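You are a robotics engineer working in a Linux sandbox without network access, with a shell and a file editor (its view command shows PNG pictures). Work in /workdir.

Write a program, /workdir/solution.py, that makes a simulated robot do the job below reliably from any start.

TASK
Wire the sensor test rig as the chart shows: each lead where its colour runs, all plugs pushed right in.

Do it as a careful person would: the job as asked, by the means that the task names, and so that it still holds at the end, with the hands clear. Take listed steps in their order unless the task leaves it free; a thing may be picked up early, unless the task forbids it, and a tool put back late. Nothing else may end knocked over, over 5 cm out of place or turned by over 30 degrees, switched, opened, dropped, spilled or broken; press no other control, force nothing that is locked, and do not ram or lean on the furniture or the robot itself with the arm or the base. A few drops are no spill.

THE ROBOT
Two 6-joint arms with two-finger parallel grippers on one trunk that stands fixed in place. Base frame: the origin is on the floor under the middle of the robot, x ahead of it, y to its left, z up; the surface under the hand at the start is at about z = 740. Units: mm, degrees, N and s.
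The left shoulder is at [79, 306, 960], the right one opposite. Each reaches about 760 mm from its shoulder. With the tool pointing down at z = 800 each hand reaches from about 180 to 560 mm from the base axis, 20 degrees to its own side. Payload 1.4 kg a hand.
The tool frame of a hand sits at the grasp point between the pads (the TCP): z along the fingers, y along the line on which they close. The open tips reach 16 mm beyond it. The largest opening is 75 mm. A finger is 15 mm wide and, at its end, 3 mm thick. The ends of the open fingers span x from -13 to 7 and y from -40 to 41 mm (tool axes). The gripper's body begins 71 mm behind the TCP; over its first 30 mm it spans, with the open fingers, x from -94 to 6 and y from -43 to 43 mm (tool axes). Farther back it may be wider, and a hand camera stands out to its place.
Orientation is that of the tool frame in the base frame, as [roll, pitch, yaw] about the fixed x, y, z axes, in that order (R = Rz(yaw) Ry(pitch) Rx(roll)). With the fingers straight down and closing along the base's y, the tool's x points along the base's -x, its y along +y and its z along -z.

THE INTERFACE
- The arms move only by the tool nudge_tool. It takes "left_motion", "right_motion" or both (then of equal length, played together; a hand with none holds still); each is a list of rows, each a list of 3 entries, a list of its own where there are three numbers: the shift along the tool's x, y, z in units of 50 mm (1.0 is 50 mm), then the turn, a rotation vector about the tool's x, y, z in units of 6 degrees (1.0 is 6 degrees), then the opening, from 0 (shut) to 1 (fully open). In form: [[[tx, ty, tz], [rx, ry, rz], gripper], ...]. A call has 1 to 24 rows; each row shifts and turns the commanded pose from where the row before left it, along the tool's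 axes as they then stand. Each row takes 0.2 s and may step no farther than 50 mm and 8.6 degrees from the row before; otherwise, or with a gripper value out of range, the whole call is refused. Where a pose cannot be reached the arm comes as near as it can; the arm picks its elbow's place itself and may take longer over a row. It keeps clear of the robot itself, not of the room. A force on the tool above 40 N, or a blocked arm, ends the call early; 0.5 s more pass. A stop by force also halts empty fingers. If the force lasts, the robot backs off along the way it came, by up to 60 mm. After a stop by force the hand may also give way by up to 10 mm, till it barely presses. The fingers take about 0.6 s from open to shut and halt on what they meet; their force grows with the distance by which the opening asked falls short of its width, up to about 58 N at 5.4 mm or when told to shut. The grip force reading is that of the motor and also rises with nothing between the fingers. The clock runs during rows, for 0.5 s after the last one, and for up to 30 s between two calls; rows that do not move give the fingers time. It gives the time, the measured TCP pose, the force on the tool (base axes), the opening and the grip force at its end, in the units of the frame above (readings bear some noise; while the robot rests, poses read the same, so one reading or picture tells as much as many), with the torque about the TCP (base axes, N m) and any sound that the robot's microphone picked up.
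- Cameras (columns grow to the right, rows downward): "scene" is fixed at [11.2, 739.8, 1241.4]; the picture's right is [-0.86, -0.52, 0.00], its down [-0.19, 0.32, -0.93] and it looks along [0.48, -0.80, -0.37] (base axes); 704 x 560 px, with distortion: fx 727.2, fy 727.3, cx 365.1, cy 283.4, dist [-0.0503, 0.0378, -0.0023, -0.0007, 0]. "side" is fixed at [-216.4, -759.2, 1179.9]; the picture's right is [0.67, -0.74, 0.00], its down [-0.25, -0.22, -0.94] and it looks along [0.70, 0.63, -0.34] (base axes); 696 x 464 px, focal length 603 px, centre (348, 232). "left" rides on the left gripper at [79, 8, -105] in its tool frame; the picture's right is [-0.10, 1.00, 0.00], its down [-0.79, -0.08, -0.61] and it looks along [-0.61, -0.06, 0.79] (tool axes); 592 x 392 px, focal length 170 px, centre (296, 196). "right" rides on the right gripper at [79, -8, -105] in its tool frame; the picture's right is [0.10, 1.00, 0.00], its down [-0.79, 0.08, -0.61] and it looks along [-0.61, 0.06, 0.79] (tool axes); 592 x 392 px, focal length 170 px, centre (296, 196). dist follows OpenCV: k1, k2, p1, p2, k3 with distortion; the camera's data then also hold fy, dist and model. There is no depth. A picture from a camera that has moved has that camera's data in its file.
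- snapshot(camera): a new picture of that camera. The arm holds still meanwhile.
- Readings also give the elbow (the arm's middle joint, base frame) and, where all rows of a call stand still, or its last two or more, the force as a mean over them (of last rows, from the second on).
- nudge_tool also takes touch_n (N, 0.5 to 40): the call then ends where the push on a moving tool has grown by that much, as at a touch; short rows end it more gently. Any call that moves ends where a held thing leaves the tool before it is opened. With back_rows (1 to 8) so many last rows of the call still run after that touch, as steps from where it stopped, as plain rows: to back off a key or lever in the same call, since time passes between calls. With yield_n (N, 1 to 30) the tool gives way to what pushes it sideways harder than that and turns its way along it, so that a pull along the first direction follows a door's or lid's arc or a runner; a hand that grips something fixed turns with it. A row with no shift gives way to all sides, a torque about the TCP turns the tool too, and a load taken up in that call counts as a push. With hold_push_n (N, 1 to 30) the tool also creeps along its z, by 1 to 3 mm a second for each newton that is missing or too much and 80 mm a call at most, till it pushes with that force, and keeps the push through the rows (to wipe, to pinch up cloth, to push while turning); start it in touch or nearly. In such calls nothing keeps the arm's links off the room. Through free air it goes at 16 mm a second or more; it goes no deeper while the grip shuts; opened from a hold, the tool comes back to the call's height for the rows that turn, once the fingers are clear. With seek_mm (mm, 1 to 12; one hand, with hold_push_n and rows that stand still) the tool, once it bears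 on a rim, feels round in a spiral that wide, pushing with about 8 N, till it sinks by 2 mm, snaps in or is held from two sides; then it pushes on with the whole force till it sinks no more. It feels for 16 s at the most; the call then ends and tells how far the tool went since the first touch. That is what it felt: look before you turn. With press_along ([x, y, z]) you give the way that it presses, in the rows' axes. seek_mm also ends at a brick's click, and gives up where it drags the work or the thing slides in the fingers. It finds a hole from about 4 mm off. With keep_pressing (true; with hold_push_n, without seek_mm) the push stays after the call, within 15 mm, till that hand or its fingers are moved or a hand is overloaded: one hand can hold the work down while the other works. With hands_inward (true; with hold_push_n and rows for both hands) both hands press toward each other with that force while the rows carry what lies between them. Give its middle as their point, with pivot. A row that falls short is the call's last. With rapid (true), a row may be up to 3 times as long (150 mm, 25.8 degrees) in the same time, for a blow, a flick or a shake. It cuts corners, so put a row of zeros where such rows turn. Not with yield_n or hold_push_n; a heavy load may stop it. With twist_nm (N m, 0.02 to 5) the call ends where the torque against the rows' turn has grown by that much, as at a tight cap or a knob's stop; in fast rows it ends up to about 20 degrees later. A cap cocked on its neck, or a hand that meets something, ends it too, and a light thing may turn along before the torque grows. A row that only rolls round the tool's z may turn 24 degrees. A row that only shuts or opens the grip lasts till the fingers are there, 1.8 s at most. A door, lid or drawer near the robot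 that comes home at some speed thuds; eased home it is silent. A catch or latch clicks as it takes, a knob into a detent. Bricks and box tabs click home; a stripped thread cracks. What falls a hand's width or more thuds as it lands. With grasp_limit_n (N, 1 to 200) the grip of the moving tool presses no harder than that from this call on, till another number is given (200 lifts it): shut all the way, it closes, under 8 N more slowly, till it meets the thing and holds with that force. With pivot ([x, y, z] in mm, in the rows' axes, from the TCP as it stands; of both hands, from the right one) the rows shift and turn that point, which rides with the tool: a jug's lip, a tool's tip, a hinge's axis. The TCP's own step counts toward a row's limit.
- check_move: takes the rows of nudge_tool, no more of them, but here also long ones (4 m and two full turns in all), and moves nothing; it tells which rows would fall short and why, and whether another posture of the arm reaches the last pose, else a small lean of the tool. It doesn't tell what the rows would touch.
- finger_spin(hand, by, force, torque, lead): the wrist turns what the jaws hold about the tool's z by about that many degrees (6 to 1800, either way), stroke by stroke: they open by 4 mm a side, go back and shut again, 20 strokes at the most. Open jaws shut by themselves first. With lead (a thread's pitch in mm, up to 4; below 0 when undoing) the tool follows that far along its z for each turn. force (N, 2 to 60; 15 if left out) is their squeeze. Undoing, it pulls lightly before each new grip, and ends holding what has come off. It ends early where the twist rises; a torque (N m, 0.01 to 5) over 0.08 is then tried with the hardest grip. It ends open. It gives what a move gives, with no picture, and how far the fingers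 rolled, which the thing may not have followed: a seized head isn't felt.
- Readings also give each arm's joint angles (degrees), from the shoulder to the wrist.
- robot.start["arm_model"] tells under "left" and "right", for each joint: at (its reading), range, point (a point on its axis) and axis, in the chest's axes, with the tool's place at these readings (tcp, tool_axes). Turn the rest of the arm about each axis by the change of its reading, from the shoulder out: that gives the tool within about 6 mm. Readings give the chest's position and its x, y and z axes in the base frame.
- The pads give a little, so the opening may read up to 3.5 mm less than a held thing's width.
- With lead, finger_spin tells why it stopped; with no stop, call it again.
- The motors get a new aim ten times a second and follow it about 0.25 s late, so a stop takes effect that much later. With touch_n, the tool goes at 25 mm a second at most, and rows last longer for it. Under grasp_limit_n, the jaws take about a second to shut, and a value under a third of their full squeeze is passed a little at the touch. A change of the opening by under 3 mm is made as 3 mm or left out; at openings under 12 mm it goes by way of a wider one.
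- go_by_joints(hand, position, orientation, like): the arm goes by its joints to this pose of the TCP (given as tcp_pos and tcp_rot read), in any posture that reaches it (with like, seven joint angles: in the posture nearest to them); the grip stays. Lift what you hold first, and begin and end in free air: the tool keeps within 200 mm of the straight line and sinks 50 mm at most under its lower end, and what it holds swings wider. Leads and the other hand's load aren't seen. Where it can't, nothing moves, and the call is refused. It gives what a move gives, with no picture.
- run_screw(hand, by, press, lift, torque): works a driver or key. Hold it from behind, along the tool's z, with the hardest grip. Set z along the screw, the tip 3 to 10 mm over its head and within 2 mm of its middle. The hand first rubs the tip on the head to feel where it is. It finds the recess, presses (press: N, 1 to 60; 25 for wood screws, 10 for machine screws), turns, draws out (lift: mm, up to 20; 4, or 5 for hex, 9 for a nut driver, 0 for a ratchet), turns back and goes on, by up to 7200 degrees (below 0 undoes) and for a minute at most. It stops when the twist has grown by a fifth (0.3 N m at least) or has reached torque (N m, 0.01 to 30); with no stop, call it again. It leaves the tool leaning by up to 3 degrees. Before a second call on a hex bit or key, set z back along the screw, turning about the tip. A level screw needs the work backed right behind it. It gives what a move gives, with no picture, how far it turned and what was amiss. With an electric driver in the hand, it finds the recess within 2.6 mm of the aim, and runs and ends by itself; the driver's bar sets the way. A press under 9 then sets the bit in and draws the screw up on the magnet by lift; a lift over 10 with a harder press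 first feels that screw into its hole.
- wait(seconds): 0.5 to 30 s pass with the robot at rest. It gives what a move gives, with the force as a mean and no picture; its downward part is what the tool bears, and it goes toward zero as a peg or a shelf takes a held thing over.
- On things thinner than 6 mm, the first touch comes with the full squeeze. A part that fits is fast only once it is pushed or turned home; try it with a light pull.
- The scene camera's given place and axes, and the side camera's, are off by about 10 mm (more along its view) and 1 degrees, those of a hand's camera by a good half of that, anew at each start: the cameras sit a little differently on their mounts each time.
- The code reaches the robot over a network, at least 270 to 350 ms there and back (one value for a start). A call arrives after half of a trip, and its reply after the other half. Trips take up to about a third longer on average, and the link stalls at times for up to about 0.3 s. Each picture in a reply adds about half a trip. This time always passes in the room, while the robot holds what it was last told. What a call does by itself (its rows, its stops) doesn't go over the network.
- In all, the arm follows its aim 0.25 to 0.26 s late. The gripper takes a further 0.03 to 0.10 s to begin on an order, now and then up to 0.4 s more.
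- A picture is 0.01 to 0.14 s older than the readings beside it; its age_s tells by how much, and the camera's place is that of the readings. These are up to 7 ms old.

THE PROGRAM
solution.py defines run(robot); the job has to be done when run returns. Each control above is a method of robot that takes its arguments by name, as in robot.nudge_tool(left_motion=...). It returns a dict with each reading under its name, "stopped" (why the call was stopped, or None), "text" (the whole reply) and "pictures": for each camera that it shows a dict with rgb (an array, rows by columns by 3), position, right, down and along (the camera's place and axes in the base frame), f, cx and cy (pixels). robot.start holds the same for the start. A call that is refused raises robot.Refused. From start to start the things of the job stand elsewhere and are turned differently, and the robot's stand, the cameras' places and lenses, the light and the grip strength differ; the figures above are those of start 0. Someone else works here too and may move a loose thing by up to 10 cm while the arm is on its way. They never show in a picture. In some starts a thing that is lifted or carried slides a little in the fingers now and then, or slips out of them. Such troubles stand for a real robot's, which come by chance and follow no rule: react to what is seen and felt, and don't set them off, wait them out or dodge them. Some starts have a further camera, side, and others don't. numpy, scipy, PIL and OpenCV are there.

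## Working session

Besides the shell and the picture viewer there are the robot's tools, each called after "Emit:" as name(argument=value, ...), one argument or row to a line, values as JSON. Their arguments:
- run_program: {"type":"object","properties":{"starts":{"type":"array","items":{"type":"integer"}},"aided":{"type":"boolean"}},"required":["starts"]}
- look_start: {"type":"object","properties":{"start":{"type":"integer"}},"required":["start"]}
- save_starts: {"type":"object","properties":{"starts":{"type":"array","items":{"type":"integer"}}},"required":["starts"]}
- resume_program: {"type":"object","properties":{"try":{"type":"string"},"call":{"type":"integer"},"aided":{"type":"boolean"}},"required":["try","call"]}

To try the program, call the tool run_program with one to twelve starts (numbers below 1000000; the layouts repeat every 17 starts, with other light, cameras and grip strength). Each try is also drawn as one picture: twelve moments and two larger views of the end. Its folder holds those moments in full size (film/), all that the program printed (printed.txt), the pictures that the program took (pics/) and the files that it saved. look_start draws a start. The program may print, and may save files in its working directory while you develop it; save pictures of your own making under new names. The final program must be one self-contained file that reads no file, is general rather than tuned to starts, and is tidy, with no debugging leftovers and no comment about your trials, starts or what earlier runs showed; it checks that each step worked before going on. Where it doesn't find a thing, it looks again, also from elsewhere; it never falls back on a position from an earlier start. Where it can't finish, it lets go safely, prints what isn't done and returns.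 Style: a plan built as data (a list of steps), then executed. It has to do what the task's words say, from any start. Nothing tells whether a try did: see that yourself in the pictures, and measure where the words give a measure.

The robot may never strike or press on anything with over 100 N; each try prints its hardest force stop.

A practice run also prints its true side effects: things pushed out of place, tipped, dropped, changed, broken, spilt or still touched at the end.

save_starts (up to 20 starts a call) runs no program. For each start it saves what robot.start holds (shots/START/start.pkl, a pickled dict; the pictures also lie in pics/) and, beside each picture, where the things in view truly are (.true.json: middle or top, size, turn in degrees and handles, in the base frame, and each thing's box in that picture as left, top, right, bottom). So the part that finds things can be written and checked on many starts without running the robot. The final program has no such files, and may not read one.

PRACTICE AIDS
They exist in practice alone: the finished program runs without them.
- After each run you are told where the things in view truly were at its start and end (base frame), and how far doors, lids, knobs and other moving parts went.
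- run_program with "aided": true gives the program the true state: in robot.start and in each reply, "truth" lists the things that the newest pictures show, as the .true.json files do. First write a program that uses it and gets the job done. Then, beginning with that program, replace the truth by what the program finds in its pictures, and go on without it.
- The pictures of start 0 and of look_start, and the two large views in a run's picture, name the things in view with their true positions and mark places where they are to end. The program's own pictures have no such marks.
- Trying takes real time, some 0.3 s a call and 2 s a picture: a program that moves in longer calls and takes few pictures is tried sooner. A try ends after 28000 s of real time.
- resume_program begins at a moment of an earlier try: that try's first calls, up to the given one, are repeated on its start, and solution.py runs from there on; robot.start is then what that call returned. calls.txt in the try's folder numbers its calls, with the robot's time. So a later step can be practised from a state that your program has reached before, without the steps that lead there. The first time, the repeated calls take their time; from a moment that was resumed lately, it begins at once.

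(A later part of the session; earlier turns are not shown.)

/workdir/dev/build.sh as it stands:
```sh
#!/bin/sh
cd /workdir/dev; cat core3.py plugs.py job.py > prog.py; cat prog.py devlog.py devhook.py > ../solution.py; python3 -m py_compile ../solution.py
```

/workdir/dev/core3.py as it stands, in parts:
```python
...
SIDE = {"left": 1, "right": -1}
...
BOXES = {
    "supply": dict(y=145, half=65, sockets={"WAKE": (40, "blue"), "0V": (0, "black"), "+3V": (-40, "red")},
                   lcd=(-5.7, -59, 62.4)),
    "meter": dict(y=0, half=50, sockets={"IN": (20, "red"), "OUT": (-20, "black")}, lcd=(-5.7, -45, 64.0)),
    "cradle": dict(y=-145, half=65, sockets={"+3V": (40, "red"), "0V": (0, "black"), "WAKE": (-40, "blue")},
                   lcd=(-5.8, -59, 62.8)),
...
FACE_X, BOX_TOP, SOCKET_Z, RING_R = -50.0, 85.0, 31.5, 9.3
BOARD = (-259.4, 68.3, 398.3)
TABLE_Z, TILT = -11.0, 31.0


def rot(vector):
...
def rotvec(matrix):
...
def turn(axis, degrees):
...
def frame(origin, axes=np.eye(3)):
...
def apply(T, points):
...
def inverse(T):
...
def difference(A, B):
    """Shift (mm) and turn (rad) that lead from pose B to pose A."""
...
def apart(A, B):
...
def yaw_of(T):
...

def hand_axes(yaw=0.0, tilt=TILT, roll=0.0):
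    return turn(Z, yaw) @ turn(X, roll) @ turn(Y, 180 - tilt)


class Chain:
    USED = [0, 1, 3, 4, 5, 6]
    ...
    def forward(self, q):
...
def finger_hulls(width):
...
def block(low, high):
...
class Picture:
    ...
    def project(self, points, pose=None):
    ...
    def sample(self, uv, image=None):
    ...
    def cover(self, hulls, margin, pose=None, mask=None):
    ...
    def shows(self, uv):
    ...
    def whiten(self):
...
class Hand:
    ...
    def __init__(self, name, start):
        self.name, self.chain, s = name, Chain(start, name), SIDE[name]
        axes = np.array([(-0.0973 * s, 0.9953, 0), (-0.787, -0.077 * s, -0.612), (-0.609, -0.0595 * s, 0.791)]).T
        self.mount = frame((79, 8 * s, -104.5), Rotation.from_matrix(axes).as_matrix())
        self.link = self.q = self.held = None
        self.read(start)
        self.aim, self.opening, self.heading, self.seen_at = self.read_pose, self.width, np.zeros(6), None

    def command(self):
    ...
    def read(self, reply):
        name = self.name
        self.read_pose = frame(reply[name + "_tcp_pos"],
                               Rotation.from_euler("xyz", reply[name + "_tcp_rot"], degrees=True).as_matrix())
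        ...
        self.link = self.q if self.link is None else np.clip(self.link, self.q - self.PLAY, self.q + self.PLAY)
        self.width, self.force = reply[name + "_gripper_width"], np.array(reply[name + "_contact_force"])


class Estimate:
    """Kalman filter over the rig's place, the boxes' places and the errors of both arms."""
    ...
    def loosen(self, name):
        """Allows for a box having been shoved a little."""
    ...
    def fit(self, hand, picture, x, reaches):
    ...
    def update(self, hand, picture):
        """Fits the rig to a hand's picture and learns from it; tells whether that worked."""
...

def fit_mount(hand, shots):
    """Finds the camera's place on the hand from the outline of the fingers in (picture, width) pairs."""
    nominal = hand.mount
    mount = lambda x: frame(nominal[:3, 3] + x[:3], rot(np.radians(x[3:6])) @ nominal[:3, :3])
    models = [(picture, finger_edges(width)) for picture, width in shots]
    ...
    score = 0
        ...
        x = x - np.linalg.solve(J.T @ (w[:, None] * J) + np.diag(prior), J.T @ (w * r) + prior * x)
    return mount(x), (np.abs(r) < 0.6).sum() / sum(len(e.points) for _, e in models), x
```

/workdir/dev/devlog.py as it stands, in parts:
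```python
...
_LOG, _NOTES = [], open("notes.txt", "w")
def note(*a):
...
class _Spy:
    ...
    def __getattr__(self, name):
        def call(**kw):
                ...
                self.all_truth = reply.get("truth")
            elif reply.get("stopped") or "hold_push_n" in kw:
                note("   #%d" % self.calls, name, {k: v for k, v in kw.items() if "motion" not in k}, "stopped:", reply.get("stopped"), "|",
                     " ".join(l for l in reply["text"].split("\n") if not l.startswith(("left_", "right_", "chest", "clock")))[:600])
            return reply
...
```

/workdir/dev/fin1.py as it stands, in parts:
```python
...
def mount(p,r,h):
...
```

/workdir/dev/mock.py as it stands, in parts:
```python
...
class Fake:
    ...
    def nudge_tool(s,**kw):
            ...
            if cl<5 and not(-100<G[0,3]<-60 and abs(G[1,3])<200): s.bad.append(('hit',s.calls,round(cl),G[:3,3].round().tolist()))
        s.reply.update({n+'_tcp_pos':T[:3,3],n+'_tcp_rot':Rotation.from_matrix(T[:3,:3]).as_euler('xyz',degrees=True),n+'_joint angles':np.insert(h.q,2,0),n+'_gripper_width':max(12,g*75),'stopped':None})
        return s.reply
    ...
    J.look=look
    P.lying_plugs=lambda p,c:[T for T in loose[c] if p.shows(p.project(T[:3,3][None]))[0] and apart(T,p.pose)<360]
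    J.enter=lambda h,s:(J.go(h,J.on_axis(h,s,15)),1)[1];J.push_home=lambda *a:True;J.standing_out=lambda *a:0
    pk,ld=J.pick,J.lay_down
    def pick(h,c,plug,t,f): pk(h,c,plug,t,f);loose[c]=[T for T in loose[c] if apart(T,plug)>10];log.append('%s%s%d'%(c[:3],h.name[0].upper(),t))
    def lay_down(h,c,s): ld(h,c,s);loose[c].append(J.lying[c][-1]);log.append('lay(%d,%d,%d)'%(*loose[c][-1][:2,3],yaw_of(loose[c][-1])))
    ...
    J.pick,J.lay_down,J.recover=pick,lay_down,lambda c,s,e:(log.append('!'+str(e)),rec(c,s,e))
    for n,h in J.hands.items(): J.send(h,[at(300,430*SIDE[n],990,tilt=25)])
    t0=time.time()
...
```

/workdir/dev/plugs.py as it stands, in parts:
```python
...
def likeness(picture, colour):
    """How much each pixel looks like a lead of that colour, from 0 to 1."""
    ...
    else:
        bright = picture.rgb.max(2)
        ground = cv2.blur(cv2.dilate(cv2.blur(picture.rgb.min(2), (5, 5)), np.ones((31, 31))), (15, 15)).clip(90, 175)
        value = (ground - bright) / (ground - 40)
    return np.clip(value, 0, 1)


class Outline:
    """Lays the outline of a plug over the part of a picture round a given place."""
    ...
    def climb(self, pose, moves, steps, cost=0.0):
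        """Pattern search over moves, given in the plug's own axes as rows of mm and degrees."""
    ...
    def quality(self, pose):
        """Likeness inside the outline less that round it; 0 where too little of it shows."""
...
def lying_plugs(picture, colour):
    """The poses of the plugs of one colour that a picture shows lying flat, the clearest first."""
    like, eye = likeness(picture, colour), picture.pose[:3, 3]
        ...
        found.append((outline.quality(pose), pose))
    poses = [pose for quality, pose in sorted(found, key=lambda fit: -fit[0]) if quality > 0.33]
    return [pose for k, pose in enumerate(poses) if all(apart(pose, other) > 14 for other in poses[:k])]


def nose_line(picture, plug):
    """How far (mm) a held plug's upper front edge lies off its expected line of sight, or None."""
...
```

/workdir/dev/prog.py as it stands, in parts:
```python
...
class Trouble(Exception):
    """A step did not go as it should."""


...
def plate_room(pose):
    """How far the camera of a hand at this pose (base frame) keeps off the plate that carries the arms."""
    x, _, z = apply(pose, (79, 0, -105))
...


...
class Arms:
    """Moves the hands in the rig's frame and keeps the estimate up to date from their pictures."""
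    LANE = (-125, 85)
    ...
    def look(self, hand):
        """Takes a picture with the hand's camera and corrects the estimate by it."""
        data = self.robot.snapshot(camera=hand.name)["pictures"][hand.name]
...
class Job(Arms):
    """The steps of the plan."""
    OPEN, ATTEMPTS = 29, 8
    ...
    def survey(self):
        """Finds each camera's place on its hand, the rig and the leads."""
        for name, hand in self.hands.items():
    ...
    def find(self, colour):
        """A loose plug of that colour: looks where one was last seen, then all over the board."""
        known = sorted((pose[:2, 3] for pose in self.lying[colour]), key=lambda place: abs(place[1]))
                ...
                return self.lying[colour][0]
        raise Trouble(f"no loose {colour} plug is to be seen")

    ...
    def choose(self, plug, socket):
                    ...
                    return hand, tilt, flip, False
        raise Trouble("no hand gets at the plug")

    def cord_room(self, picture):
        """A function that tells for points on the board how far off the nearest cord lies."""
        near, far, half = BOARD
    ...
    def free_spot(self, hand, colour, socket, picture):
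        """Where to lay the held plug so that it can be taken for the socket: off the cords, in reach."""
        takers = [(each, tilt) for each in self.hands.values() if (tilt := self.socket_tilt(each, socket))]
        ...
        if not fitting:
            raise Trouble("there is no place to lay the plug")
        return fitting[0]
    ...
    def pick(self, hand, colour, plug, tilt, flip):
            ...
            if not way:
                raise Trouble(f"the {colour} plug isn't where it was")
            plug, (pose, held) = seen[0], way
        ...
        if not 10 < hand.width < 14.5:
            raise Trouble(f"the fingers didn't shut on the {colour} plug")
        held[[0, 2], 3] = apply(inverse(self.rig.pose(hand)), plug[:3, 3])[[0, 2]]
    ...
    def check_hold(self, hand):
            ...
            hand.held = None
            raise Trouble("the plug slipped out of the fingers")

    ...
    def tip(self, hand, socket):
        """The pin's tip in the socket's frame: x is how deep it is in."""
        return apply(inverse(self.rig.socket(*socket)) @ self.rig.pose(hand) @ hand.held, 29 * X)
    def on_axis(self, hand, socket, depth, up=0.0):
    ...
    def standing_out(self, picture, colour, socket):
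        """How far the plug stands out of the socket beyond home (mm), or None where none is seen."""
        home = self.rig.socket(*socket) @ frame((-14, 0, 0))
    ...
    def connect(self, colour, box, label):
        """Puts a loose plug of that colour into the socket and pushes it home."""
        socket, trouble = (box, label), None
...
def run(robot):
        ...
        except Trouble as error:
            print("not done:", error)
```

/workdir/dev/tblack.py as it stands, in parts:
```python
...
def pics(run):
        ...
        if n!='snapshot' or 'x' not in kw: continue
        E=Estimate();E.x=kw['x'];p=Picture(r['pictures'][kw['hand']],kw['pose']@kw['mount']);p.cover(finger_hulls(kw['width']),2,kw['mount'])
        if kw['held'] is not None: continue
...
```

View /workdir/runs/009_start2/film.png

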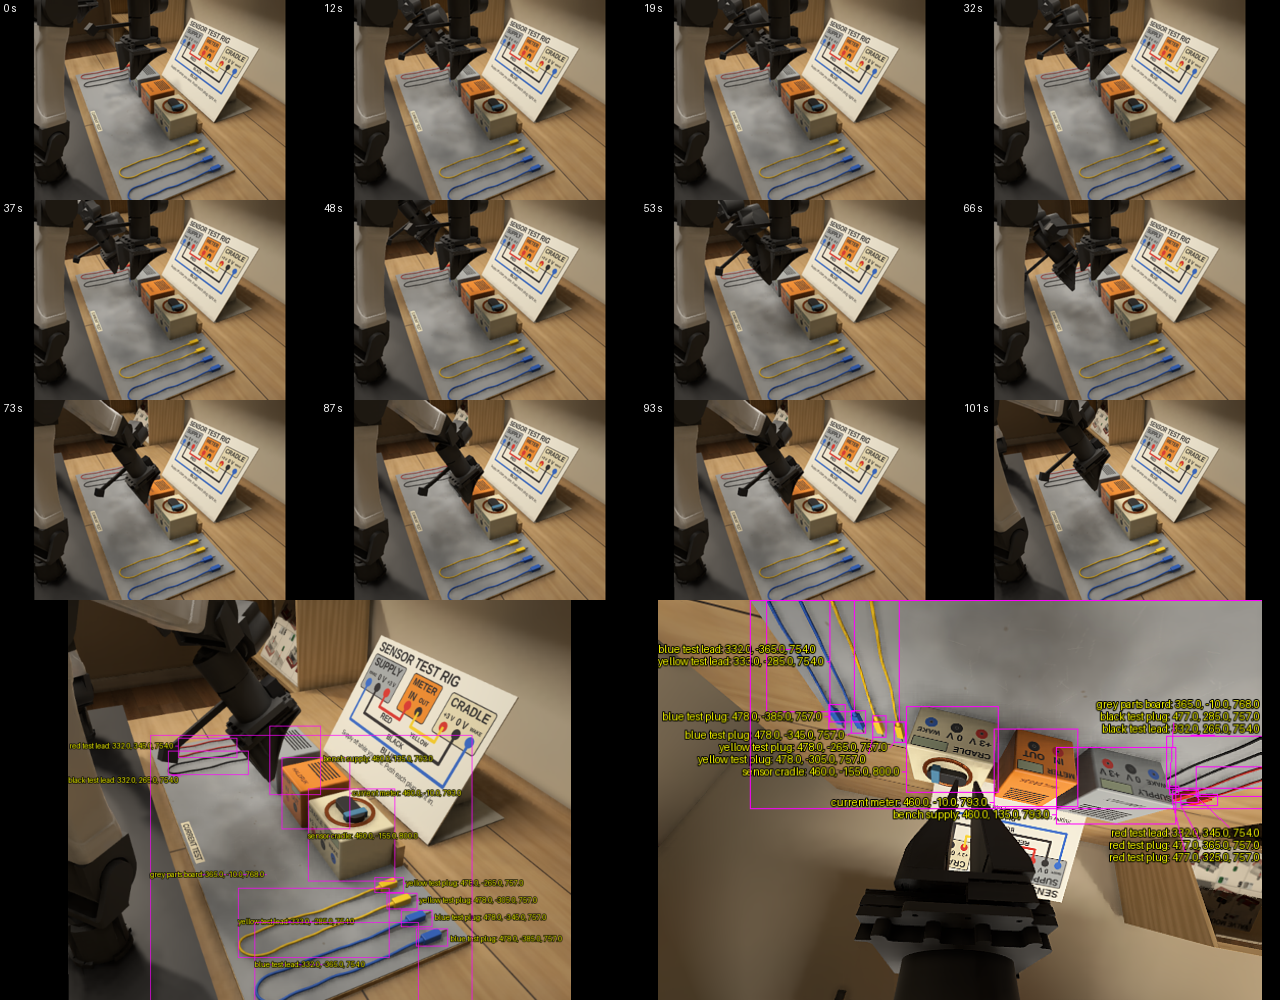

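```bash
cd /workdir/dev && cp job.py job_v1.py && cp plugs.py plugs_v1.py && python3 - <<'E'
s=open('plugs.py').read()
s=s.replace('''        bright = picture.rgb.max(2)
        ground = cv2.blur(cv2.dilate(cv2.blur(picture.rgb.min(2), (5, 5)), np.ones((31, 31))), (15, 15)).clip(90, 175)
        value = (ground - bright) / (ground - 40)
''','''        bright = np.log(cv2.GaussianBlur(picture.rgb.max(2), (0, 0), 0.5) + 8)
        disc = cv2.getStructuringElement(cv2.MORPH_ELLIPSE, (25, 25))
        ground = cv2.morphologyEx(cv2.GaussianBlur(bright, (0, 0), 1.0), cv2.MORPH_CLOSE, disc)
        value = np.minimum((ground - bright) / np.maximum(ground - np.log(48), 0.35), 2 * (np.log(135) - bright))
''')
s=s.replace('''    """The poses of the plugs of one colour that a picture shows lying flat, the clearest first."""''','''    """Quality and pose of each plug of one colour that a picture shows lying flat, the clearest first."""''')
s=s.replace('''    poses = [pose for quality, pose in sorted(found, key=lambda fit: -fit[0]) if quality > 0.33]
    return [pose for k, pose in enumerate(poses) if all(apart(pose, other) > 14 for other in poses[:k])]
''','''    found = sorted((fit for fit in found if fit[0] > 0.33), key=lambda fit: -fit[0])
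    return [fit for k, fit in enumerate(found) if all(apart(fit[1], other) > 14 for _, other in found[:k])]
''')
open('plugs.py','w').write(s)
E
cat > job.py <<'E'


class Trouble(Exception):
    """A step did not go as it should."""


def first(entry):
    return entry[0]


def at(x, y, z, tilt):
    """A hand's pose with the fingers closing along y and leaning ahead by the tilt."""
    return frame((x, y, z), turn(Y, 180 - tilt))


def shifted(T, x=0.0, y=0.0, z=0.0):
    return frame((x, y, z)) @ T


def grip(tilt):
    """The hand's pose in a plug's frame; a steeper hand stands farther back, to keep off the box."""
    return at(-9 - 0.5 * np.clip(TILT - tilt, 0, 10) * (tilt > 15), 0, 10.3, tilt)


def plate_room(pose):
    """How far the camera of a hand at this pose (base frame) keeps off the plate that carries the arms."""
    x, _, z = apply(pose, (79, 0, -105))
    return np.hypot(max(x - 165, 0), max(z - 837, 0)) - 28


def hand_points(hand, opening):
    hulls = finger_hulls(opening)[:4] + [block((-94, -43, -101), (6, 43, -71)), block((-94, -55, -150), (6, 55, -101)),
                                         hand.mount[:3, 3] + block((-20,) * 3, (20,) * 3)]
    if hand.held is not None:
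        hulls.append(apply(hand.held, block((-24, -6.5, -6.5), (PIN_TIP, 6.5, 6.5))))
    return np.concatenate([(t * hull[:, None] + (1 - t) * hull[None]).reshape(-1, 3)
                           for hull in hulls for t in (0.17, 0.33, 0.5)])


class Arms:
    """Moves the hands in the rig's frame and keeps the estimate up to date from their pictures."""
    OPEN, LANE_X, LANE_Z = 29, -125, 85

    def __init__(self, robot):
        self.robot, self.rig = robot, Estimate()
        self.hands = {name: Hand(name, robot.start) for name in SIDE}
        self.seated, self.out, self.heard = {}, None, ""

    def send(self, hand, aims=(), step=30, still=0):
        """Commands the aims (base frame) one after another; gives the reason if the arm didn't follow."""
        rows = []
        for aim in aims:
            move = inverse(hand.aim) @ aim
            shift, spin = move[:3, 3], rotvec(move[:3, :3])
            n = int(max(1, np.ceil(np.linalg.norm(shift) / step), np.ceil(np.degrees(np.linalg.norm(spin)) / 7)))
            rows += [(rot(-spin * k / n) @ shift / n / 50, np.degrees(spin) / n / 6) for k in range(n)]
            hand.aim = aim
        rows += [(np.zeros(3), np.zeros(3))] * still
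        rows = [[shift.tolist(), spin.tolist(), min(1.0, hand.opening / 75)] for shift, spin in rows]
        for k in range(0, len(rows), 24):
            try:
                reply = self.robot.nudge_tool(**{hand.name + "_motion": rows[k:k + 24]})
            except self.robot.Refused as refusal:
                reason = str(refusal)
            else:
                self.heard += str(reply.get("heard") or "")
                for each in self.hands.values():
                    each.read(reply)
                reason = reply["stopped"] or ("out of reach" in reply["text"] and "out of reach")
            if reason:
                hand.aim, hand.heading = hand.read_pose, np.zeros(6)
                return reason

    def send_joints(self, hand, angles, step):
        return self.send(hand, [hand.chain.forward(q)[0] for q in angles], step)

    def set_opening(self, hand, opening):
        hand.opening = opening
        self.send(hand, still=2)

    def go(self, hand, *goals, step=30):
        """Moves through the goals, leading each joint by its sag and friction."""
        q, angles = hand.link, []
        lag = hand.command() - q
        for goal in goals:
            want = self.rig.joints(hand, goal, q)[0]
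            heading = np.where(np.abs(want - q) > 0.02, np.sign(want - q), hand.heading)
            lag = lag + (heading - hand.heading) / 2 * hand.SLACK
            angles += [q + lag, want + lag] if np.abs(want - q).max() < 12 else [want + lag]
            q, hand.heading = want, heading
        reason = self.send_joints(hand, angles, step)
        if reason:
            raise Trouble(f"the {hand.name} hand didn't get there: {reason}")

    def settle(self, hand, goal, tolerance, tries):
        for _ in range(tries):
            miss = np.abs(difference(goal, self.rig.pose(hand)))
            if (miss[:3] < tolerance).all() and np.degrees(miss[3:]).max() < 1.2:
                break
            self.go(hand, goal, step=10)

    def strain(self, hand, *poses):
        """How awkward the worst pose is: the elbow nearly straight, or the camera near the robot's own plate."""
        worst = 0
        for pose in poses:
            q, miss = self.rig.joints(hand, pose, hand.EASY)
            room = plate_room(hand.chain.forward(q)[0])
            if miss > 0.5 or q[2] < 30 or room < 0 or np.minimum(q - hand.chain.low, hand.chain.high - q).min() < 4:
                return np.inf
            worst = max(worst, max(0, 72 - q[2]) + 6 * max(0, 8 - room))
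        return worst

    def solids(self):
        boxes = [(self.rig.box(name), (-50, -box["half"], 0), (50, box["half"], BOX_TOP))
                 for name, box in BOXES.items()]
        sensor = (self.rig.box("cradle"), (-35, -35, BOX_TOP), (35, 35, BOX_TOP + 14))
        plugs = [(self.rig.socket(*socket), (-40, -7, -7), (0, 7, 7)) for socket in self.seated]
        rail = (np.eye(4), (51, -222, 0), (66, 222, 45))
        return boxes + plugs + [sensor, rail]

    def clearance(self, points):
        chart = (np.eye(4), (110, -260, -20), (250, 260, 300))
        gaps = []
        for pose, low, high in self.solids() + [chart]:
            local = apply(inverse(pose), points)
            gaps.append(np.linalg.norm(local - np.clip(local, low, high), axis=1).min())
        return min(gaps)

    def travel(self, hand, goal):
        """Goes to the goal by the shortest way that is clear, with the other hand parked."""
        if self.out is not hand:
            self.park()
        self.out = hand
        here, points = self.rig.pose(hand), hand_points(hand, max(hand.opening, hand.width))
        ends = [self.clearance(apply(T, points)) for T in (here, goal)]

        def raised(T, z=150):
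            return shifted(T, z=max(0, z - T[2, 3]))

        def lane(T):
            return shifted(raised(T, self.LANE_Z), x=min(0, self.LANE_X - T[0, 3]))

        def clear(way):
            for A, B in zip([here] + way, way + [goal]):
                move = difference(B, A)
                for t in np.linspace(0, 1, 3 + int(apart(A, B) / 15))[1:-1]:
                    T = frame(A[:3, 3] + t * move[:3], rot(t * move[3:]) @ A[:3, :3])
                    need = min(22, ends[0] - 1 + 0.1 * apart(T, here), ends[1] - 1 + 0.1 * apart(T, goal))
                    low = T[2, 3] < 60 and min(apart(T, here), apart(T, goal)) > 45
                    if low or self.clearance(apply(T, points)) < need:
                        return False
            return True

        ways = [[], [raised(here, self.LANE_Z)], [lane(here)], [lane(here), lane(goal)], [raised(here)],
                [raised(here), raised(goal)]]
        if hand.held is not None and apart(here, goal) > 90:
            ways = ways[2:]
        self.go(hand, *next(filter(clear, ways), ways[-1]), goal, step=40 if hand.held is None else 25)

    def park(self):
        """Takes the working hand up and out to its own side."""
        hand, self.out = self.out, None
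        if hand is not None:
            here = self.rig.pose(hand)
            self.go(hand, shifted(here, x=-20, z=max(0, 160 - here[2, 3])), step=40)
            self.send(hand, [hand.rest], step=45)

    def look(self, hand):
        """Takes a picture with the hand's camera and corrects the estimate by it."""
        return self.learn(hand, self.robot.snapshot(camera=hand.name)["pictures"][hand.name])

    def learn(self, hand, data):
        picture = Picture(data, self.rig.pose(hand) @ hand.mount)
        picture.cover(finger_hulls(hand.width), 2, hand.mount)
        picture.fingers = picture.blocked.copy()
        if hand.held is not None:
            picture.cover([apply(hand.held, block((-50, -8, -12), (PIN_TIP, 8, 8)))], 2, hand.mount)
        picture.cover([apply(self.rig.socket(*socket), block((-38, -6.5, -6.5), (0, 6.5, 6.5)))
                       for socket in self.seated], 1)
        picture.whiten()
        picture.located = self.rig.update(hand, picture)
        picture.blocked = picture.fingers.copy()
        picture.cover([apply(pose, block(low, high)) for pose, low, high in self.solids()], 1)
        return picture

    def look_at(self, place):
        """A picture of a place on the board from above, or None where no hand gets there."""
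        side = place[1] + self.rig.x[1]
        for hand in sorted(self.hands.values(), key=lambda hand: -SIDE[hand.name] * side - 100 * (hand is self.out)):
            points = hand_points(hand, self.OPEN)
            for (back, height), aside in itertools.product(((45, 85), (60, 135), (110, 135)), (0, 40, 90)):
                pose = at(place[0] - back, place[1] + aside * SIDE[hand.name], height, 20)
                if self.clearance(apply(pose, points)) > 20 and self.strain(hand, pose) < 35:
                    hand.opening = self.OPEN
                    if hand is not self.out or apart(pose, self.rig.pose(hand)) > 15:
                        self.travel(hand, pose)
                    return self.look(hand)


class Handling(Arms):
    """Finds loose plugs, picks them up and lays them down."""

    def __init__(self, robot):
        super().__init__(robot)
        self.lying = {colour: [] for colour in LEADS}

    def find(self, colour):
        """A loose plug of that colour: looks where one was last seen, then all over the board."""
        loose = 2 - sum(seat.colour == colour for seat in self.seated.values())
        known = sorted((pose[:2, 3] for pose in self.lying[colour]), key=lambda place: abs(place[1]))
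        sweep = [(x, y) for y in (330, 170, 0, -170, -330) for x in (-170, -20 if abs(y) > 250 else -90)]
        sweep.sort(key=lambda place: abs(place[1] - known[0][1]) if known else 0)
        for place in known + sweep:
            picture = self.look_at(place)
            plugs = [pose for _, pose in lying_plugs(picture, colour)[:loose]] if picture else []
            if plugs:
                self.lying[colour] = sorted(plugs, key=lambda pose: abs(pose[1, 3]))
                return self.lying[colour][0]
        raise Trouble(f"no loose {colour} plug is to be seen")

    def grasp(self, hand, plug, hold):
        """Cost and pose for taking a lying plug with that hold, leaning where that gives room or reach."""
        points, best = hand_points(hand, self.OPEN), (np.inf, None)
        for roll in (0, -8, 8, -15, 15):
            for skew in (0, -10, 10, -20, 20):
                cost = 2 * abs(roll) + 3 * abs(skew)
                pose = plug @ frame((0, 0, 0.15 * abs(roll)), turn(Z, skew) @ turn(X, roll)) @ hold
                poses = pose, shifted(pose, z=25)
                if cost < best[0] and min(self.clearance(apply(T, points)) for T in poses) > 9:
                    best = min(best, (cost + self.strain(hand, *poses), pose), key=first)
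                    break
        return best

    def best_roll(self, hand, socket, hold):
        """Cost and angle of the roll about the round pin with which the arm serves the socket best."""
        best = (np.inf, 0)
        for roll in np.array([0, 12, 24, 35]) * -SIDE[hand.name]:
            if 0.4 * abs(roll) < best[0]:
                poses = [self.rig.socket(*socket) @ frame((x, 0, 0), turn(X, roll)) @ hold for x in (-42, -14)]
                best = min(best, (0.4 * abs(roll) + self.strain(hand, *poses), roll), key=first)
        return best

    def choose(self, plug, socket):
        """Hand and hold for taking the plug, and whether that hold serves the socket."""
        direct = (np.inf, None, None)
        for tilt, hand in itertools.product(TILTS, self.hands.values()):
            cost = abs(tilt - TILT) + 4 * (hand is not self.out)
            if cost < direct[0]:
                cost += self.grasp(hand, plug, grip(tilt))[0]
            if cost < direct[0]:
                direct = min(direct, (cost + self.best_roll(hand, socket, grip(tilt))[0], hand, grip(tilt)), key=first)
        if direct[0] < np.inf:
            return direct[1], direct[2], True
        for tilt, flip in ((21, 0), (0, 0), (0, 180), (21, 180), (-20, 0), (-20, 180)):
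            hold = frame((0, 0, 0), turn(Z, flip)) @ grip(tilt)
            cost, hand = min(((self.grasp(hand, plug, hold)[0], hand) for hand in self.hands.values()), key=first)
            if cost < np.inf:
                return hand, hold, False
        raise Trouble("no hand gets at the plug")

    def look_closely(self, hand, colour, plug, hold):
        """The plug's pose as this hand sees it; steps aside where the hand's shadow hides it."""
        pose, points, best = self.grasp(hand, plug, hold)[1], hand_points(hand, self.OPEN), (0, None)
        for k, shift in enumerate(((-4, 0, 31), (-35, 0, 60), (-30, 35, 60), (-30, -35, 60))):
            stand = shifted(pose, *(plug[:3, :3] @ shift))
            if k == 0 or (self.clearance(apply(stand, points)) > 15 and self.strain(hand, stand) < np.inf):
                self.travel(hand, stand)
                seen = [fit for fit in lying_plugs(self.look(hand), colour) if apart(fit[1], plug) < 25]
                best = max([best] + seen, key=first)
                if best[0] > 0.48:
                    break
        if best[1] is None:
            raise Trouble(f"the {colour} plug isn't where it was")
        return best[1]

    def pick(self, hand, colour, plug, hold):
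        hand.opening = self.OPEN
        plug = self.look_closely(hand, colour, plug, hold)
        pose = self.grasp(hand, plug, hold)[1]
        if pose is None:
            raise Trouble(f"the {hand.name} hand doesn't get at the {colour} plug")
        if apart(self.rig.pose(hand), shifted(pose, z=25)) > 18:
            self.travel(hand, shifted(pose, z=25))
        self.settle(hand, shifted(pose, z=14), 2.5, tries=2)
        self.go(hand, shifted(pose, z=2), step=8)
        self.settle(hand, pose, (2.0, 2.0, 1.2), tries=3)
        self.set_opening(hand, 0)
        if not 10 < hand.width < 14.5:
            raise Trouble(f"the fingers didn't shut on the {colour} plug")
        hand.held = inverse(hold)
        hand.held[[0, 2], 3] = apply(inverse(self.rig.pose(hand)), plug[:3, 3])[[0, 2]]
        self.lying[colour] = [each for each in self.lying[colour] if apart(each, plug) > 25]
        self.go(hand, shifted(pose, z=45), step=12)
        self.check_hold(hand)
        self.look(hand)

    def check_hold(self, hand):
        if not 9.5 < hand.width < 15:
            hand.held = None
            raise Trouble("the plug slipped out of the fingers")

    def cord_room(self, picture):
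        """A function that tells for points on the board how far off the nearest cord lies."""
        near, far, half = BOARD
        uv = picture.project(np.moveaxis(np.mgrid[near:far:2.0, -half:half:2.0, 2:3], 0, -1)[:, :, 0])
        leads = np.max([likeness(picture, colour) for colour in LEADS], 0)
        cords = picture.sample(uv, cv2.morphologyEx(leads, cv2.MORPH_TOPHAT, np.ones((15, 15)))) > 0.3
        room = 2 * cv2.distanceTransform(cords.astype(np.uint8) ^ 1, cv2.DIST_L2, 3).clip(0, 100)
        room *= np.where(picture.shows(uv), 1, 0.4)
        return lambda points: cv2.remap(room, *((points[None, :, 1::-1] + (half, -near)) / 2).T.astype(np.float32),
                                        cv2.INTER_NEAREST, borderMode=cv2.BORDER_REPLICATE).ravel()

    def free_spot(self, hand, colour, socket, picture):
        """Where to lay the held plug so that it can be taken for the socket: off the cords, in reach."""
        takers = [(each, grip(tilt)) for each in self.hands.values() for tilt in TILTS
                  if self.best_roll(each, socket, grip(tilt))[0] < 60]
        anchors = [self.rig.socket(*each)[:3, 3] for each, seat in self.seated.items() if seat.colour == colour]
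        room, hold, here, spots = self.cord_room(picture), inverse(hand.held), self.rig.pose(hand), []
        for x, y, yaw in np.mgrid[-200:-75:10, -300:301:12, -60:61:15].reshape(3, -1).T:
            plug = frame((x, y, 6.5), turn(Z, yaw))
            crowded = np.maximum(0, (10, 26, 24, 12) - room(apply(plug, np.outer((-35, -12, 0, 22), X)))).sum()
            stretched = sum(max(0, np.linalg.norm(plug[:3, 3] - anchor) - 360) for anchor in anchors)
            cramped = max(0, 12 - plate_room(shifted(plug @ grip(21), *self.rig.x[:3])))
            aside = 0.8 * abs(yaw) + 0.25 * abs(y - here[1, 3]) + 0.2 * abs(x + 135)
            spots.append((6 * crowded + stretched + 15 * cramped + aside, plug))
        points, fitting = hand_points(hand, self.OPEN), []
        for _, plug in sorted(spots, key=first)[:1200]:
            if self.clearance(apply(plug @ hold, points)) > 14 and self.strain(hand, plug @ hold) < 30:
                fitting.append(plug)
                if len(fitting) > 60 or any(self.strain(each, plug @ way) < 20 for each, way in takers):
                    return plug if len(fitting) <= 60 else fitting[0]
        if not fitting:
            raise Trouble("there is no place to lay the plug")
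        return fitting[0]

    def lay_down(self, hand, colour, socket):
        middle = -self.rig.x[1]
        side = np.clip(self.rig.socket(*socket)[1, 3], *sorted((middle, middle + 300 * SIDE[hand.name])))
        self.travel(hand, at(-135, np.clip(side, -200, 200), 140, 12))
        self.check_hold(hand)
        plug = self.free_spot(hand, colour, socket, self.look(hand))
        pose = plug @ inverse(hand.held)
        self.travel(hand, shifted(pose, z=30))
        self.lying[colour].append(plug)
        self.check_hold(hand)
        self.look(hand)
        self.go(hand, shifted(pose, z=4), step=10)
        self.settle(hand, shifted(pose, z=0.5), (8, 8, 1.5), tries=2)
        self.let_go(hand)

    def let_go(self, hand):
        away = (self.rig.pose(hand) @ hand.held)[:3, :3] @ (-4, 0, 45)
        self.set_opening(hand, 24)
        hand.held = None
        self.go(hand, shifted(self.rig.pose(hand), *away), step=12)


class Seat:
    """Puts the plug in a hand into one socket."""

    def __init__(self, arms, hand, colour, socket):
        self.arms, self.rig, self.hand, self.colour, self.socket = arms, arms.rig, hand, colour, socket
        self.hold = inverse(hand.held)
        self.roll = arms.best_roll(hand, socket, self.hold)[1]
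        self.lag, self.offset = np.zeros(6), np.zeros(2)

    def tip(self):
        """The pin's tip in the socket's frame: x is how deep it is in."""
        return apply(inverse(self.rig.socket(*self.socket)) @ self.rig.pose(self.hand) @ self.hand.held, PIN_TIP * X)

    def pose(self, depth, aside=(0, 0)):
        """The hand's pose with the pin's tip at that depth."""
        plug = frame((depth - PIN_TIP, *(self.offset + aside)), turn(X, self.roll))
        return self.rig.socket(*self.socket) @ plug @ self.hold

    def joints(self, depth, aside=(0, 0)):
        return self.rig.joints(self.hand, self.pose(depth, aside))[0]

    def approach(self, depth):
        """Brings the pin to a depth after a run-up, so that each joint arrives moving the way it goes on."""
        hand, goal = self.hand, self.joints(depth)
        way = np.sign(self.joints(depth + 10) - goal)
        self.lag = self.lag + (way - hand.heading) / 2 * hand.SLACK
        back = self.joints(min(depth, -4) - 7) - 1.2 * way
        self.arms.send_joints(hand, [back + (goal - back) * t + self.lag for t in (0, 0, 0.35, 0.65, 0.87, 1)], 25)
        hand.link, hand.heading = hand.q - way * hand.PLAY, way
        self.lag = self.lag + 0.7 * (self.joints(depth if depth < 0 else self.tip()[0]) - hand.link)

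    def press(self, course):
        """Runs through (depth, force, aside): each joint's aim leads by what it bends under that straight push."""
        hand = self.hand
        T, points, axes = hand.chain.forward(hand.q)
        plug = T @ hand.held
        bend = np.degrees(np.cross(axes, apply(plug, PIN_TIP * X) - points) @ plug[:3, 0] / 1000 / hand.STIFFNESS)
        self.arms.send_joints(hand, [self.joints(depth, aside) + self.lag + force * bend
                                     for depth, force, aside in course], 45)

    def feel(self):
        """Rubs the pin on the socket in a small spiral and then leans on it; gives how deep it got."""
        spiral = [(4, 3, (2 + 0.4 * k) * np.array([np.cos(k * np.pi / 3), 0.7 * np.sin(k * np.pi / 3)]))
                  for k in range(12)]
        self.press([(3, 2, (0, 0))] + spiral + [(7, force, (0, 0)) for force in (4, 6, 9, 9)])
        return self.tip()[0]

    def push_home(self):
        """Pushes harder each time, easing off in between, till the plug snaps in."""
        self.arms.heard, eased = "", 9
        for peak in (21, 25, 29):
            forces = np.r_[np.arange(eased + 4, peak, 4), [peak] * 3, np.arange(peak - 5, 0, -5), 0]
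            self.press([(13, force, (0, 0)) for force in forces])
            self.rig.loosen(self.socket[0])
            eased = 0
            if "snap" in self.arms.heard or "click" in self.arms.heard:
                return True
        return False

    def insert(self):
        arms, hand = self.arms, self.hand
        arms.travel(hand, self.pose(-22, (0, 42)))
        arms.check_hold(hand)
        arms.look(hand)
        arms.go(hand, self.pose(-12), step=15)
        self.lag = hand.command() - hand.link
        self.approach(-6)
        arms.look(hand)
        self.approach(-6)
        places = np.mgrid[-6:6.1:0.5, -9:9.1:0.5].reshape(2, -1).T
        odds = (1 + ((places / (1.3, 2.0)) ** 2).sum(1)) ** -1.5
        face, pushes = None, 0
        for _ in range(10):
            arms.check_hold(hand)
            self.offset = places[odds.argmax()]
            self.approach(1)
            touched, depth = self.tip()[1:], self.feel()
            if depth > (2 if face is None else face) + 3:
                if self.push_home():
                    return True
                pushes += 1
            self.press([(min(depth, 4), 4, (0, 0)), (0, 0, (0, 0)), (-8, -3 * (depth > 4), (0, 0)), (-8, 0, (0, 0))])
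            if pushes == 2:
                break
            face = depth if face is None else min(face, depth)
            odds *= 1 - 0.85 * np.exp(-((places - touched) ** 2).sum(1) / 8)
        arms.go(hand, self.pose(-15, (0, 42)), step=12)
        return False

    def standing_out(self, picture):
        """How far the plug stands out of the socket beyond home (mm), or None where none is seen."""
        home = self.rig.socket(*self.socket) @ frame((HOME - PIN_TIP, 0, 0), turn(X, self.roll))
        picture.blocked = picture.fingers
        outline = Outline(picture, likeness(picture, self.colour), home[:3, 3])
        pose = outline.climb(home, [(1, 0, 0, 0, 0, 0), (0, 0.3, 0, 0, 0, 0)], (3, 1, 0.5))[1]
        self.quality = outline.quality(pose)
        return -(inverse(home) @ pose)[0, 3] if self.quality > 0.15 else None

    def push_again(self, gap):
        """Takes hold of a plug that stands out by that gap and pushes it home."""
        arms, hand = self.arms, self.hand
        hand.opening, self.offset = 24, np.zeros(2)
        above = self.pose(HOME - gap - 2, turn(X, self.roll)[1:, 2] * 30)
        arms.travel(hand, above)
        arms.look(hand)
        arms.settle(hand, above, 3, tries=2)
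        arms.settle(hand, self.pose(HOME - gap - 1), 1.5, tries=4)
        arms.set_opening(hand, 0)
        hand.held, self.lag = inverse(self.hold), hand.command() - hand.link
        arms.check_hold(hand)
        self.press([(10, force, (0, 0)) for force in (4, 9)])
        self.push_home()
        arms.let_go(hand)


class Job(Handling):
    """The steps of the plan."""
    ATTEMPTS = 7

    def survey(self):
        """Finds each camera's place on its hand, the rig and the leads."""
        for hand in self.hands.values():
            hand.opening = self.OPEN
            self.send(hand, [hand.rest], step=45)
        for name in ("right", "left"):
            self.park()
            self.calibrate(self.hands[name])
            picture = self.look_at((0, 300 * SIDE[name]))
            for colour in LEADS if picture else ():
                self.lying[colour] += [pose for _, pose in lying_plugs(picture, colour)]

    def calibrate(self, hand):
        start, nominal = self.robot.start, hand.mount
        shots = [(Picture(start["pictures"][hand.name], None), start[hand.name + "_gripper_width"])]
        for x, y, z, tilt in ((310, 130, 930, 25), (330, 40, 920, 15), (300, 230, 940, 30), (380, 100, 930, 10)):
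            self.send(hand, [at(x, y * SIDE[hand.name], z, tilt)], step=45)
            data = self.robot.snapshot(camera=hand.name)["pictures"][hand.name]
            shots.append((Picture(data, None), hand.width))
            hand.mount, quality = fit_mount(nominal, shots)
            if quality > 0.5 and self.learn(hand, data).located:
                self.out = hand
                return
        self.send(hand, [hand.rest], step=45)
        raise Trouble(f"the {hand.name} hand's camera doesn't find the rig")

    def connect(self, colour, socket):
        """Puts a loose plug of that colour into the socket and pushes it home."""
        reason = "it wouldn't go in"
        for _ in range(self.ATTEMPTS):
            try:
                plug = self.find(colour)
                hand, hold, direct = self.choose(plug, socket)
                self.pick(hand, colour, plug, hold)
                seat = Seat(self, hand, colour, socket)
                if direct and seat.insert():
                    self.seated[socket] = seat
                    self.let_go(hand)
                else:
                    self.lay_down(hand, colour, socket)
            except Trouble as trouble:
                reason = trouble
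                self.recover(colour, socket, trouble)
            if socket in self.seated:
                return
        raise Trouble(f"the {colour} plug for {' '.join(socket)}: {reason}")

    def recover(self, colour, socket, trouble):
        """Gets the working hand free and empty again."""
        hand = self.out
        try:
            if hand.held is None:
                self.set_opening(hand, self.OPEN)
            here = self.rig.pose(hand)
            self.go(hand, shifted(here, z=max(5, 75 - here[2, 3])), step=15)
            if hand.held is not None:
                self.lay_down(hand, colour, socket)
        except Trouble:
            pass

    def inspect(self, box):
        """Looks at a box's sockets from above and redoes any plug that is missing or stands out."""
        for aside in (0, 60):
            picture = self.look_at((30, BOXES[box]["y"] + aside))
            for socket, seat in self.seated.items():
                if socket[0] == box:
                    seat.standing_out(picture)


LEADS = {
    "black": (("supply", "0V"), ("cradle", "0V")),
    "yellow": (("cradle", "+3V"), ("meter", "OUT")),
    "blue": (("cradle", "WAKE"), ("supply", "WAKE")),
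    "red": (("supply", "+3V"), ("meter", "IN")),
}
PLAN = ([("survey",)] + [("connect", colour, socket) for colour, ends in LEADS.items() for socket in ends]
        + [("inspect", box) for box in BOXES] + [("park",)])


def run(robot):
    job = Job(robot)
    for name, *arguments in PLAN:
        try:
            getattr(job, name)(*arguments)
        except Trouble as trouble:
            print("not done:", trouble)
E
python3 - <<'E'
s=open('core3.py').read()
s=s.replace('''TABLE_Z, TILT = -11.0, 31.0
''','''TABLE_Z, PIN_TIP, HOME = -11.0, 29.0, 15.0
TILT, TILTS = 31, (31, 26, 37, 21)
''')
s=s.replace('''def hand_axes(yaw=0.0, tilt=TILT, roll=0.0):
    return turn(Z, yaw) @ turn(X, roll) @ turn(Y, 180 - tilt)


''','')
s=s.replace('''        self.link = self.q = self.held = None
''','''        self.rest = frame((300, 430 * s, 990), turn(Y, 155))
        self.link = self.q = self.held = None
''')
s=s.replace('''def fit_mount(hand, shots):''','''def fit_mount(nominal, shots):''').replace('''    nominal = hand.mount
''','').replace('''sum(len(e.points) for _, e in models), x''','''sum(len(e.points) for _, e in models)''')
open('core3.py','w').write(s)
E
cat > devhook.py <<'E'


def _wrap(cls, name, after):
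    f = getattr(cls, name)
    def g(self, *a, **k):
        before = (self.rig.pose(a[0]), _time.process_time()) if a and isinstance(a[0], Hand) else (None, _time.process_time())
        try:
            r = f(self, *a, **k)
        except Trouble as e:
            if name in ("connect", "survey"): note("!!!", name, e)
            raise
        try: after(self, r, before, *a, **k)
        except Exception: note("hook", _tb.format_exc()[-300:])
        return r
    setattr(cls, name, g)

def _n(self): return "#%d" % getattr(self, "arms", self).robot.calls
def _f(v): return "[" + " ".join("%.1f" % x for x in np.ravel(v)) + "]"
def _truth(self):
    T = self.robot.all_truth or []
    fix = [np.array(t["centre"][:2]) - apply(frame(self.rig.x[:3], turn(Z, self.rig.x[3])) @ self.rig.box(b), (0, 0, 0))[:2] for t in T for b in BOXES if t["name"].endswith(b)]
    if fix: self._fix = np.mean(fix, 0)
    if not hasattr(self, "_fix"): return []
    M = inverse(frame(np.r_[self.rig.x[:2] + self._fix, 751.], turn(Z, self.rig.x[3])))
    return [(t["name"], apply(M, t["centre"]), t.get("yaw"), t.get("tilt")) for t in T]

def _learn(self, p, before, hand, data):
    T = self.rig.pose(hand); d = difference(T, before[0]); extra = ""
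    _LOG[-1][1].update(pose=T, mount=hand.mount, width=hand.width, x=self.rig.x.copy(), held=None if hand.held is None else hand.held.copy(), seated={k: (s.colour, s.roll) for k, s in self.seated.items()}, hand=hand.name)
    if hand.held is not None:
        P = T @ hand.held
        nl = nose_line(p, P); extra = "nose %s" % (None if nl is None else round(float(nl), 2))
        plugs = [t for t in _truth(self) if "plug" in t[0]]
        if plugs:
            t = min(plugs, key=lambda t: np.linalg.norm(t[1] - P[:3, 3]))
            e = P[:3, :3].T @ (t[1] - apply(P, 2.3 * X)); tl = (t[3] or 90) - 90 - np.degrees(np.arcsin(P[2, 0])) * 1
            extra += " true-held %s yaw %s tilt %s %s" % (_f(e), t[2], t[3], "SLID" if np.abs(e).max() > 3.5 or abs(tl) > 4 else "")
    note(_n(self), "look", hand.name, "" if p.located else "lost", "%.2f %.0f" % (p.fit["share"], p.fit["score"]), _f(d[:3]), _f(np.degrees(d[3:])), extra)
_wrap(Arms, "learn", _learn)

def _go(self, r, before, hand, *goals, **k):
    T = self.rig.pose(hand); d = difference(T, goals[-1])
    note(_n(self), "  go", hand.name, len(goals), _f(T[:3, 3]), "err", _f(d[:3]), "%.1f" % np.degrees(np.linalg.norm(d[3:])), "F", _f(hand.force), "w", hand.width, "BIG" if np.linalg.norm(d[:3]) > 25 else "")
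_wrap(Arms, "go", _go)
_st = lambda s: (_f(s.tip()), _f(np.degrees(difference(s.rig.pose(s.hand), s.pose(0))[3:])), "F", _f(s.hand.force), "w", s.hand.width)
_wrap(Seat, "approach", lambda s, r, b, depth: note(_n(s), "  approach", depth, _f(s.offset), *_st(s)))
_wrap(Seat, "feel", lambda s, r, b: note(_n(s), "FEEL", s.socket, *_st(s), "elbow %.0f roll %d" % (s.hand.q[2], s.roll)))
_wrap(Seat, "press", lambda s, r, b, course: max(c[1] for c in course) > 12 and note(_n(s), "  press", max(c[1] for c in course), *_st(s), s.arms.heard[-20:]))
_wrap(Seat, "push_home", lambda s, r, b: note(_n(s), "HOME" if r else "NOSNAP", s.socket, "clock", _LOG[-1][2].get("clock")))
_wrap(Handling, "find", lambda self, r, b, colour: note(_n(self), "FIND", colour, [(_f(T[:2, 3]), round(yaw_of(T))) for T in self.lying[colour]], "true", [(_f(t[1]), t[2], t[3]) for t in _truth(self) if t[0] == colour + " test plug" and not 27 < t[1][2] < 36]))
_wrap(Handling, "choose", lambda self, r, b, plug, socket: note(_n(self), "CHOOSE", r[0].name, "tilt %.0f" % np.degrees(np.arcsin(r[1][0, 2])), r[2], "cpu %.1f" % (_time.process_time() - b[1])))
_wrap(Handling, "pick", lambda self, r, b, hand, *a: note(_n(self), "picked", _f(inverse(hand.held)[:3, 3])))
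_wrap(Handling, "free_spot", lambda self, r, b, *a: note(_n(self), "SPOT", None if r is None else (_f(r[:3, 3]), round(yaw_of(r))), "cpu %.1f" % (_time.process_time() - b[1])))
_wrap(Seat, "standing_out", lambda s, r, b, p: note(_n(s), "SEATED", s.colour, s.socket, None if r is None else round(r, 1), "q %.2f" % s.quality))
_wrap(Job, "survey", lambda self, r, b: note(_n(self), "SURVEY", _f(self.rig.x[:4]), {c: len(v) for c, v in self.lying.items()}))
_wrap(Job, "connect", lambda *a: None)
_rec = Job.recover
def _recover(self, colour, socket, error):
    note(_n(self), "TROUBLE", error); return _rec(self, colour, socket, error)
Job.recover = _recover
_lp = lying_plugs
def lying_plugs(p, c):
    r = _lp(p, c)
    if r: note("     plugs", c, [("%.2f" % q, _f(T[:2, 3]), round(yaw_of(T))) for q, T in r])
    return r
E
sed -i 's/elif reply.get("stopped") or "hold_push_n" in kw:/elif reply.get("stopped") or "out of reach" in reply["text"] or (reply.get("heard") or "snap") != "snap":/; s/("left_", "right_", "chest", "clock")/("left_", "right_", "chest", "clock", "left joints", "right joints")/' devlog.py
python3 - <<'E'
s=open('mock.py').read()
s=s.replace("'stopped':None})","'stopped':None,'text':''})")
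s=s.replace("P.lying_plugs=lambda p,c:[T for T","P.lying_plugs=lambda p,c:[(0.6,T) for T")
s=s.replace("J.enter=lambda h,s:(J.go(h,J.on_axis(h,s,15)),1)[1];J.push_home=lambda *a:True;J.standing_out=lambda *a:0","Seat.feel=lambda s:(J.go(s.hand,s.pose(15)),log.append('r%d/e%d'%(s.roll,s.hand.q[2])),9)[2];Seat.push_home=lambda *a:True;Seat.standing_out=lambda *a:0")
s=s.replace("def pick(h,c,plug,t,f): pk(h,c,plug,t,f);loose[c]=[T for T in loose[c] if apart(T,plug)>10];log.append('%s%s%d'%(c[:3],h.name[0].upper(),t))","def pick(h,c,plug,hold): pk(h,c,plug,hold);loose[c]=[T for T in loose[c] if apart(T,plug)>10];log.append('%s%s%d/l%d/e%d'%(c[:3],h.name[0].upper(),round(np.degrees(np.arcsin(hold[0,2]))),round(np.degrees(np.arcsin(J.rig.pose(h)[2,1]))),h.q[2]))")
s=s.replace("[at(300,430*SIDE[n],990,tilt=25)]","[h.rest]")
open('mock.py','w').write(s)
E
./build.sh; (python3 mock.py 0 1 2 3 4 5 & python3 mock.py 7 8 9 11 16 55; wait) 2>&1 | cut -c1-330
```

```text
0 blaL31/l-8/e107 r0/e99 blaR37/l8/e55 r0/e147 yelR31/l8/e111 r0/e140 yelR31/l0/e110 r0/e134 bluR31/l0/e104 r0/e140 bluR31/l0/e97 r0/e96 redL31/l0/e113 r0/e88 redL31/l0/e116 r-12/e76 | t 309 calls 137 cpu 4 []
7 blaL21/l-8/e110 r0/e100 blaR21/l8/e49 r0/e143 yelR21/l8/e113 r0/e142 yelR21/l0/e112 r0/e136 bluR21/l0/e106 r0/e142 bluR21/l0/e99 r0/e98 redL21/l0/e116 r0/e89 redL21/l0/e119 r-12/e79 | t 309 calls 137 cpu 5 [('plate', 12), ('plate', 12), ('plate', 12), ('plate', 13), ('plate', 13), ('plate', 13)]
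1 blaL31/l-8/e104 r0/e94 blaR37/l0/e44 r0/e146 yelR31/l8/e108 r0/e140 yelR31/l0/e107 r0/e135 bluR31/l0/e101 r0/e138 bluR31/l0/e93 r0/e99 redL31/l0/e111 r0/e82 redL31/l0/e114 r-12/e70 | t 309 calls 137 cpu 4 []
8 blaL31/l-8/e87 r0/e95 blaL37/l0/e96 r-35/e58 yelR31/l8/e88 r0/e109 yelR31/l0/e88 r0/e98 bluR31/l0/e85 r0/e115 bluR31/l0/e80 r24/e74 redL31/l0/e89 r0/e86 redL31/l0/e89 r-12/e78 | t 308 calls 137 cpu 4 []
2 blaL31/l-8/e119 r0/e128 blaL31/l0/e119 r-12/e71 yelR31/l8/e119 r0/e125 yelR31/l0/e119 r0/e109 bluR31/l0/e118 r0/e135 bluR31/l0/e116 r24/e81 redL31/l0/e119 r0/e122 redL31/l0/e118 r0/e105 | t 308 calls 137 cpu 3 []
9 blaL21/l-8/e116 r0/e112 blaL21/l0/e117 r-24/e51 yelR21/l8/e118 r0/e139 yelR21/l0/e117 r0/e129 bluR21/l0/e113 r0/e143 bluR21/l0/e108 r0/e83 redL21/l0/e120 r0/e103 redL21/l0/e122 r0/e78 | t 307 calls 137 cpu 5 [('plate', 12), ('plate', 12), ('plate', 12), ('plate', 13), ('plate', 13), ('plate', 13)]
3 blaL31/l-8/e105 r0/e123 blaL31/l0/e105 r-12/e76 yelR31/l8/e104 r0/e105 yelR31/l0/e104 r0/e86 bluR31/l0/e105 r0/e118 bluR31/l0/e105 r35/e65 redL31/l0/e103 r0/e118 redL31/l0/e100 r0/e105 | t 309 calls 137 cpu 4 []
11 blaL31/l-8/e118 r0/e122 blaL31/l0/e118 r-24/e75 yelR31/l8/e119 r0/e130 yelR31/l0/e119 r0/e117 bluR31/l0/e116 r0/e138 bluR31/l0/e113 r12/e77 redL31/l0/e119 r0/e115 redL31/l0/e119 r0/e96 | t 308 calls 137 cpu 3 []
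4 blaL31/l-8/e115 r0/e114 blaL31/l0/e115 r-35/e73 yelR31/l8/e117 r0/e135 yelR31/l0/e116 r0/e125 bluR31/l0/e112 r0/e140 bluR31/l0/e108 r0/e75 redL31/l0/e118 r0/e105 redL31/l0/e119 r0/e82 | t 307 calls 137 cpu 3 []
16 blaL31/l-8/e103 r0/e109 blaL31/l0/e103 r-35/e72 yelR31/l8/e104 r0/e120 yelR31/l0/e104 r0/e108 bluR31/l0/e101 r0/e127 bluR31/l0/e98 r12/e69 redL31/l0/e105 r0/e102 redL31/l0/e105 r0/e81 | t 308 calls 137 cpu 4 []
5 blaL21/l-8/e122 r0/e128 blaL21/l0/e122 r-12/e69 yelR21/l8/e122 r0/e129 yelR21/l0/e122 r0/e114 bluR21/l0/e121 r0/e139 bluR21/l0/e118 r12/e70 redL21/l0/e122 r0/e122 redL21/l0/e121 r0/e104 | t 309 calls 137 cpu 4 [('plate', 11), ('plate', 12), ('plate', 12), ('plate', 12), ('plate', 13), ('plate', 13)]
55 blaL21/l-8/e125 r0/e131 blaL21/l0/e125 r0/e43 yelR21/l8/e125 r0/e131 yelR21/l0/e125 r0/e116 bluR21/l0/e124 r0/e142 bluR21/l0/e121 r0/e46 redL21/l0/e125 r0/e124 redL21/l0/e124 r0/e106 | t 309 calls 137 cpu 4 [('plate', 11), ('plate', 12), ('plate', 12), ('plate', 12), ('plate', 12), ('plate', 12)]
```

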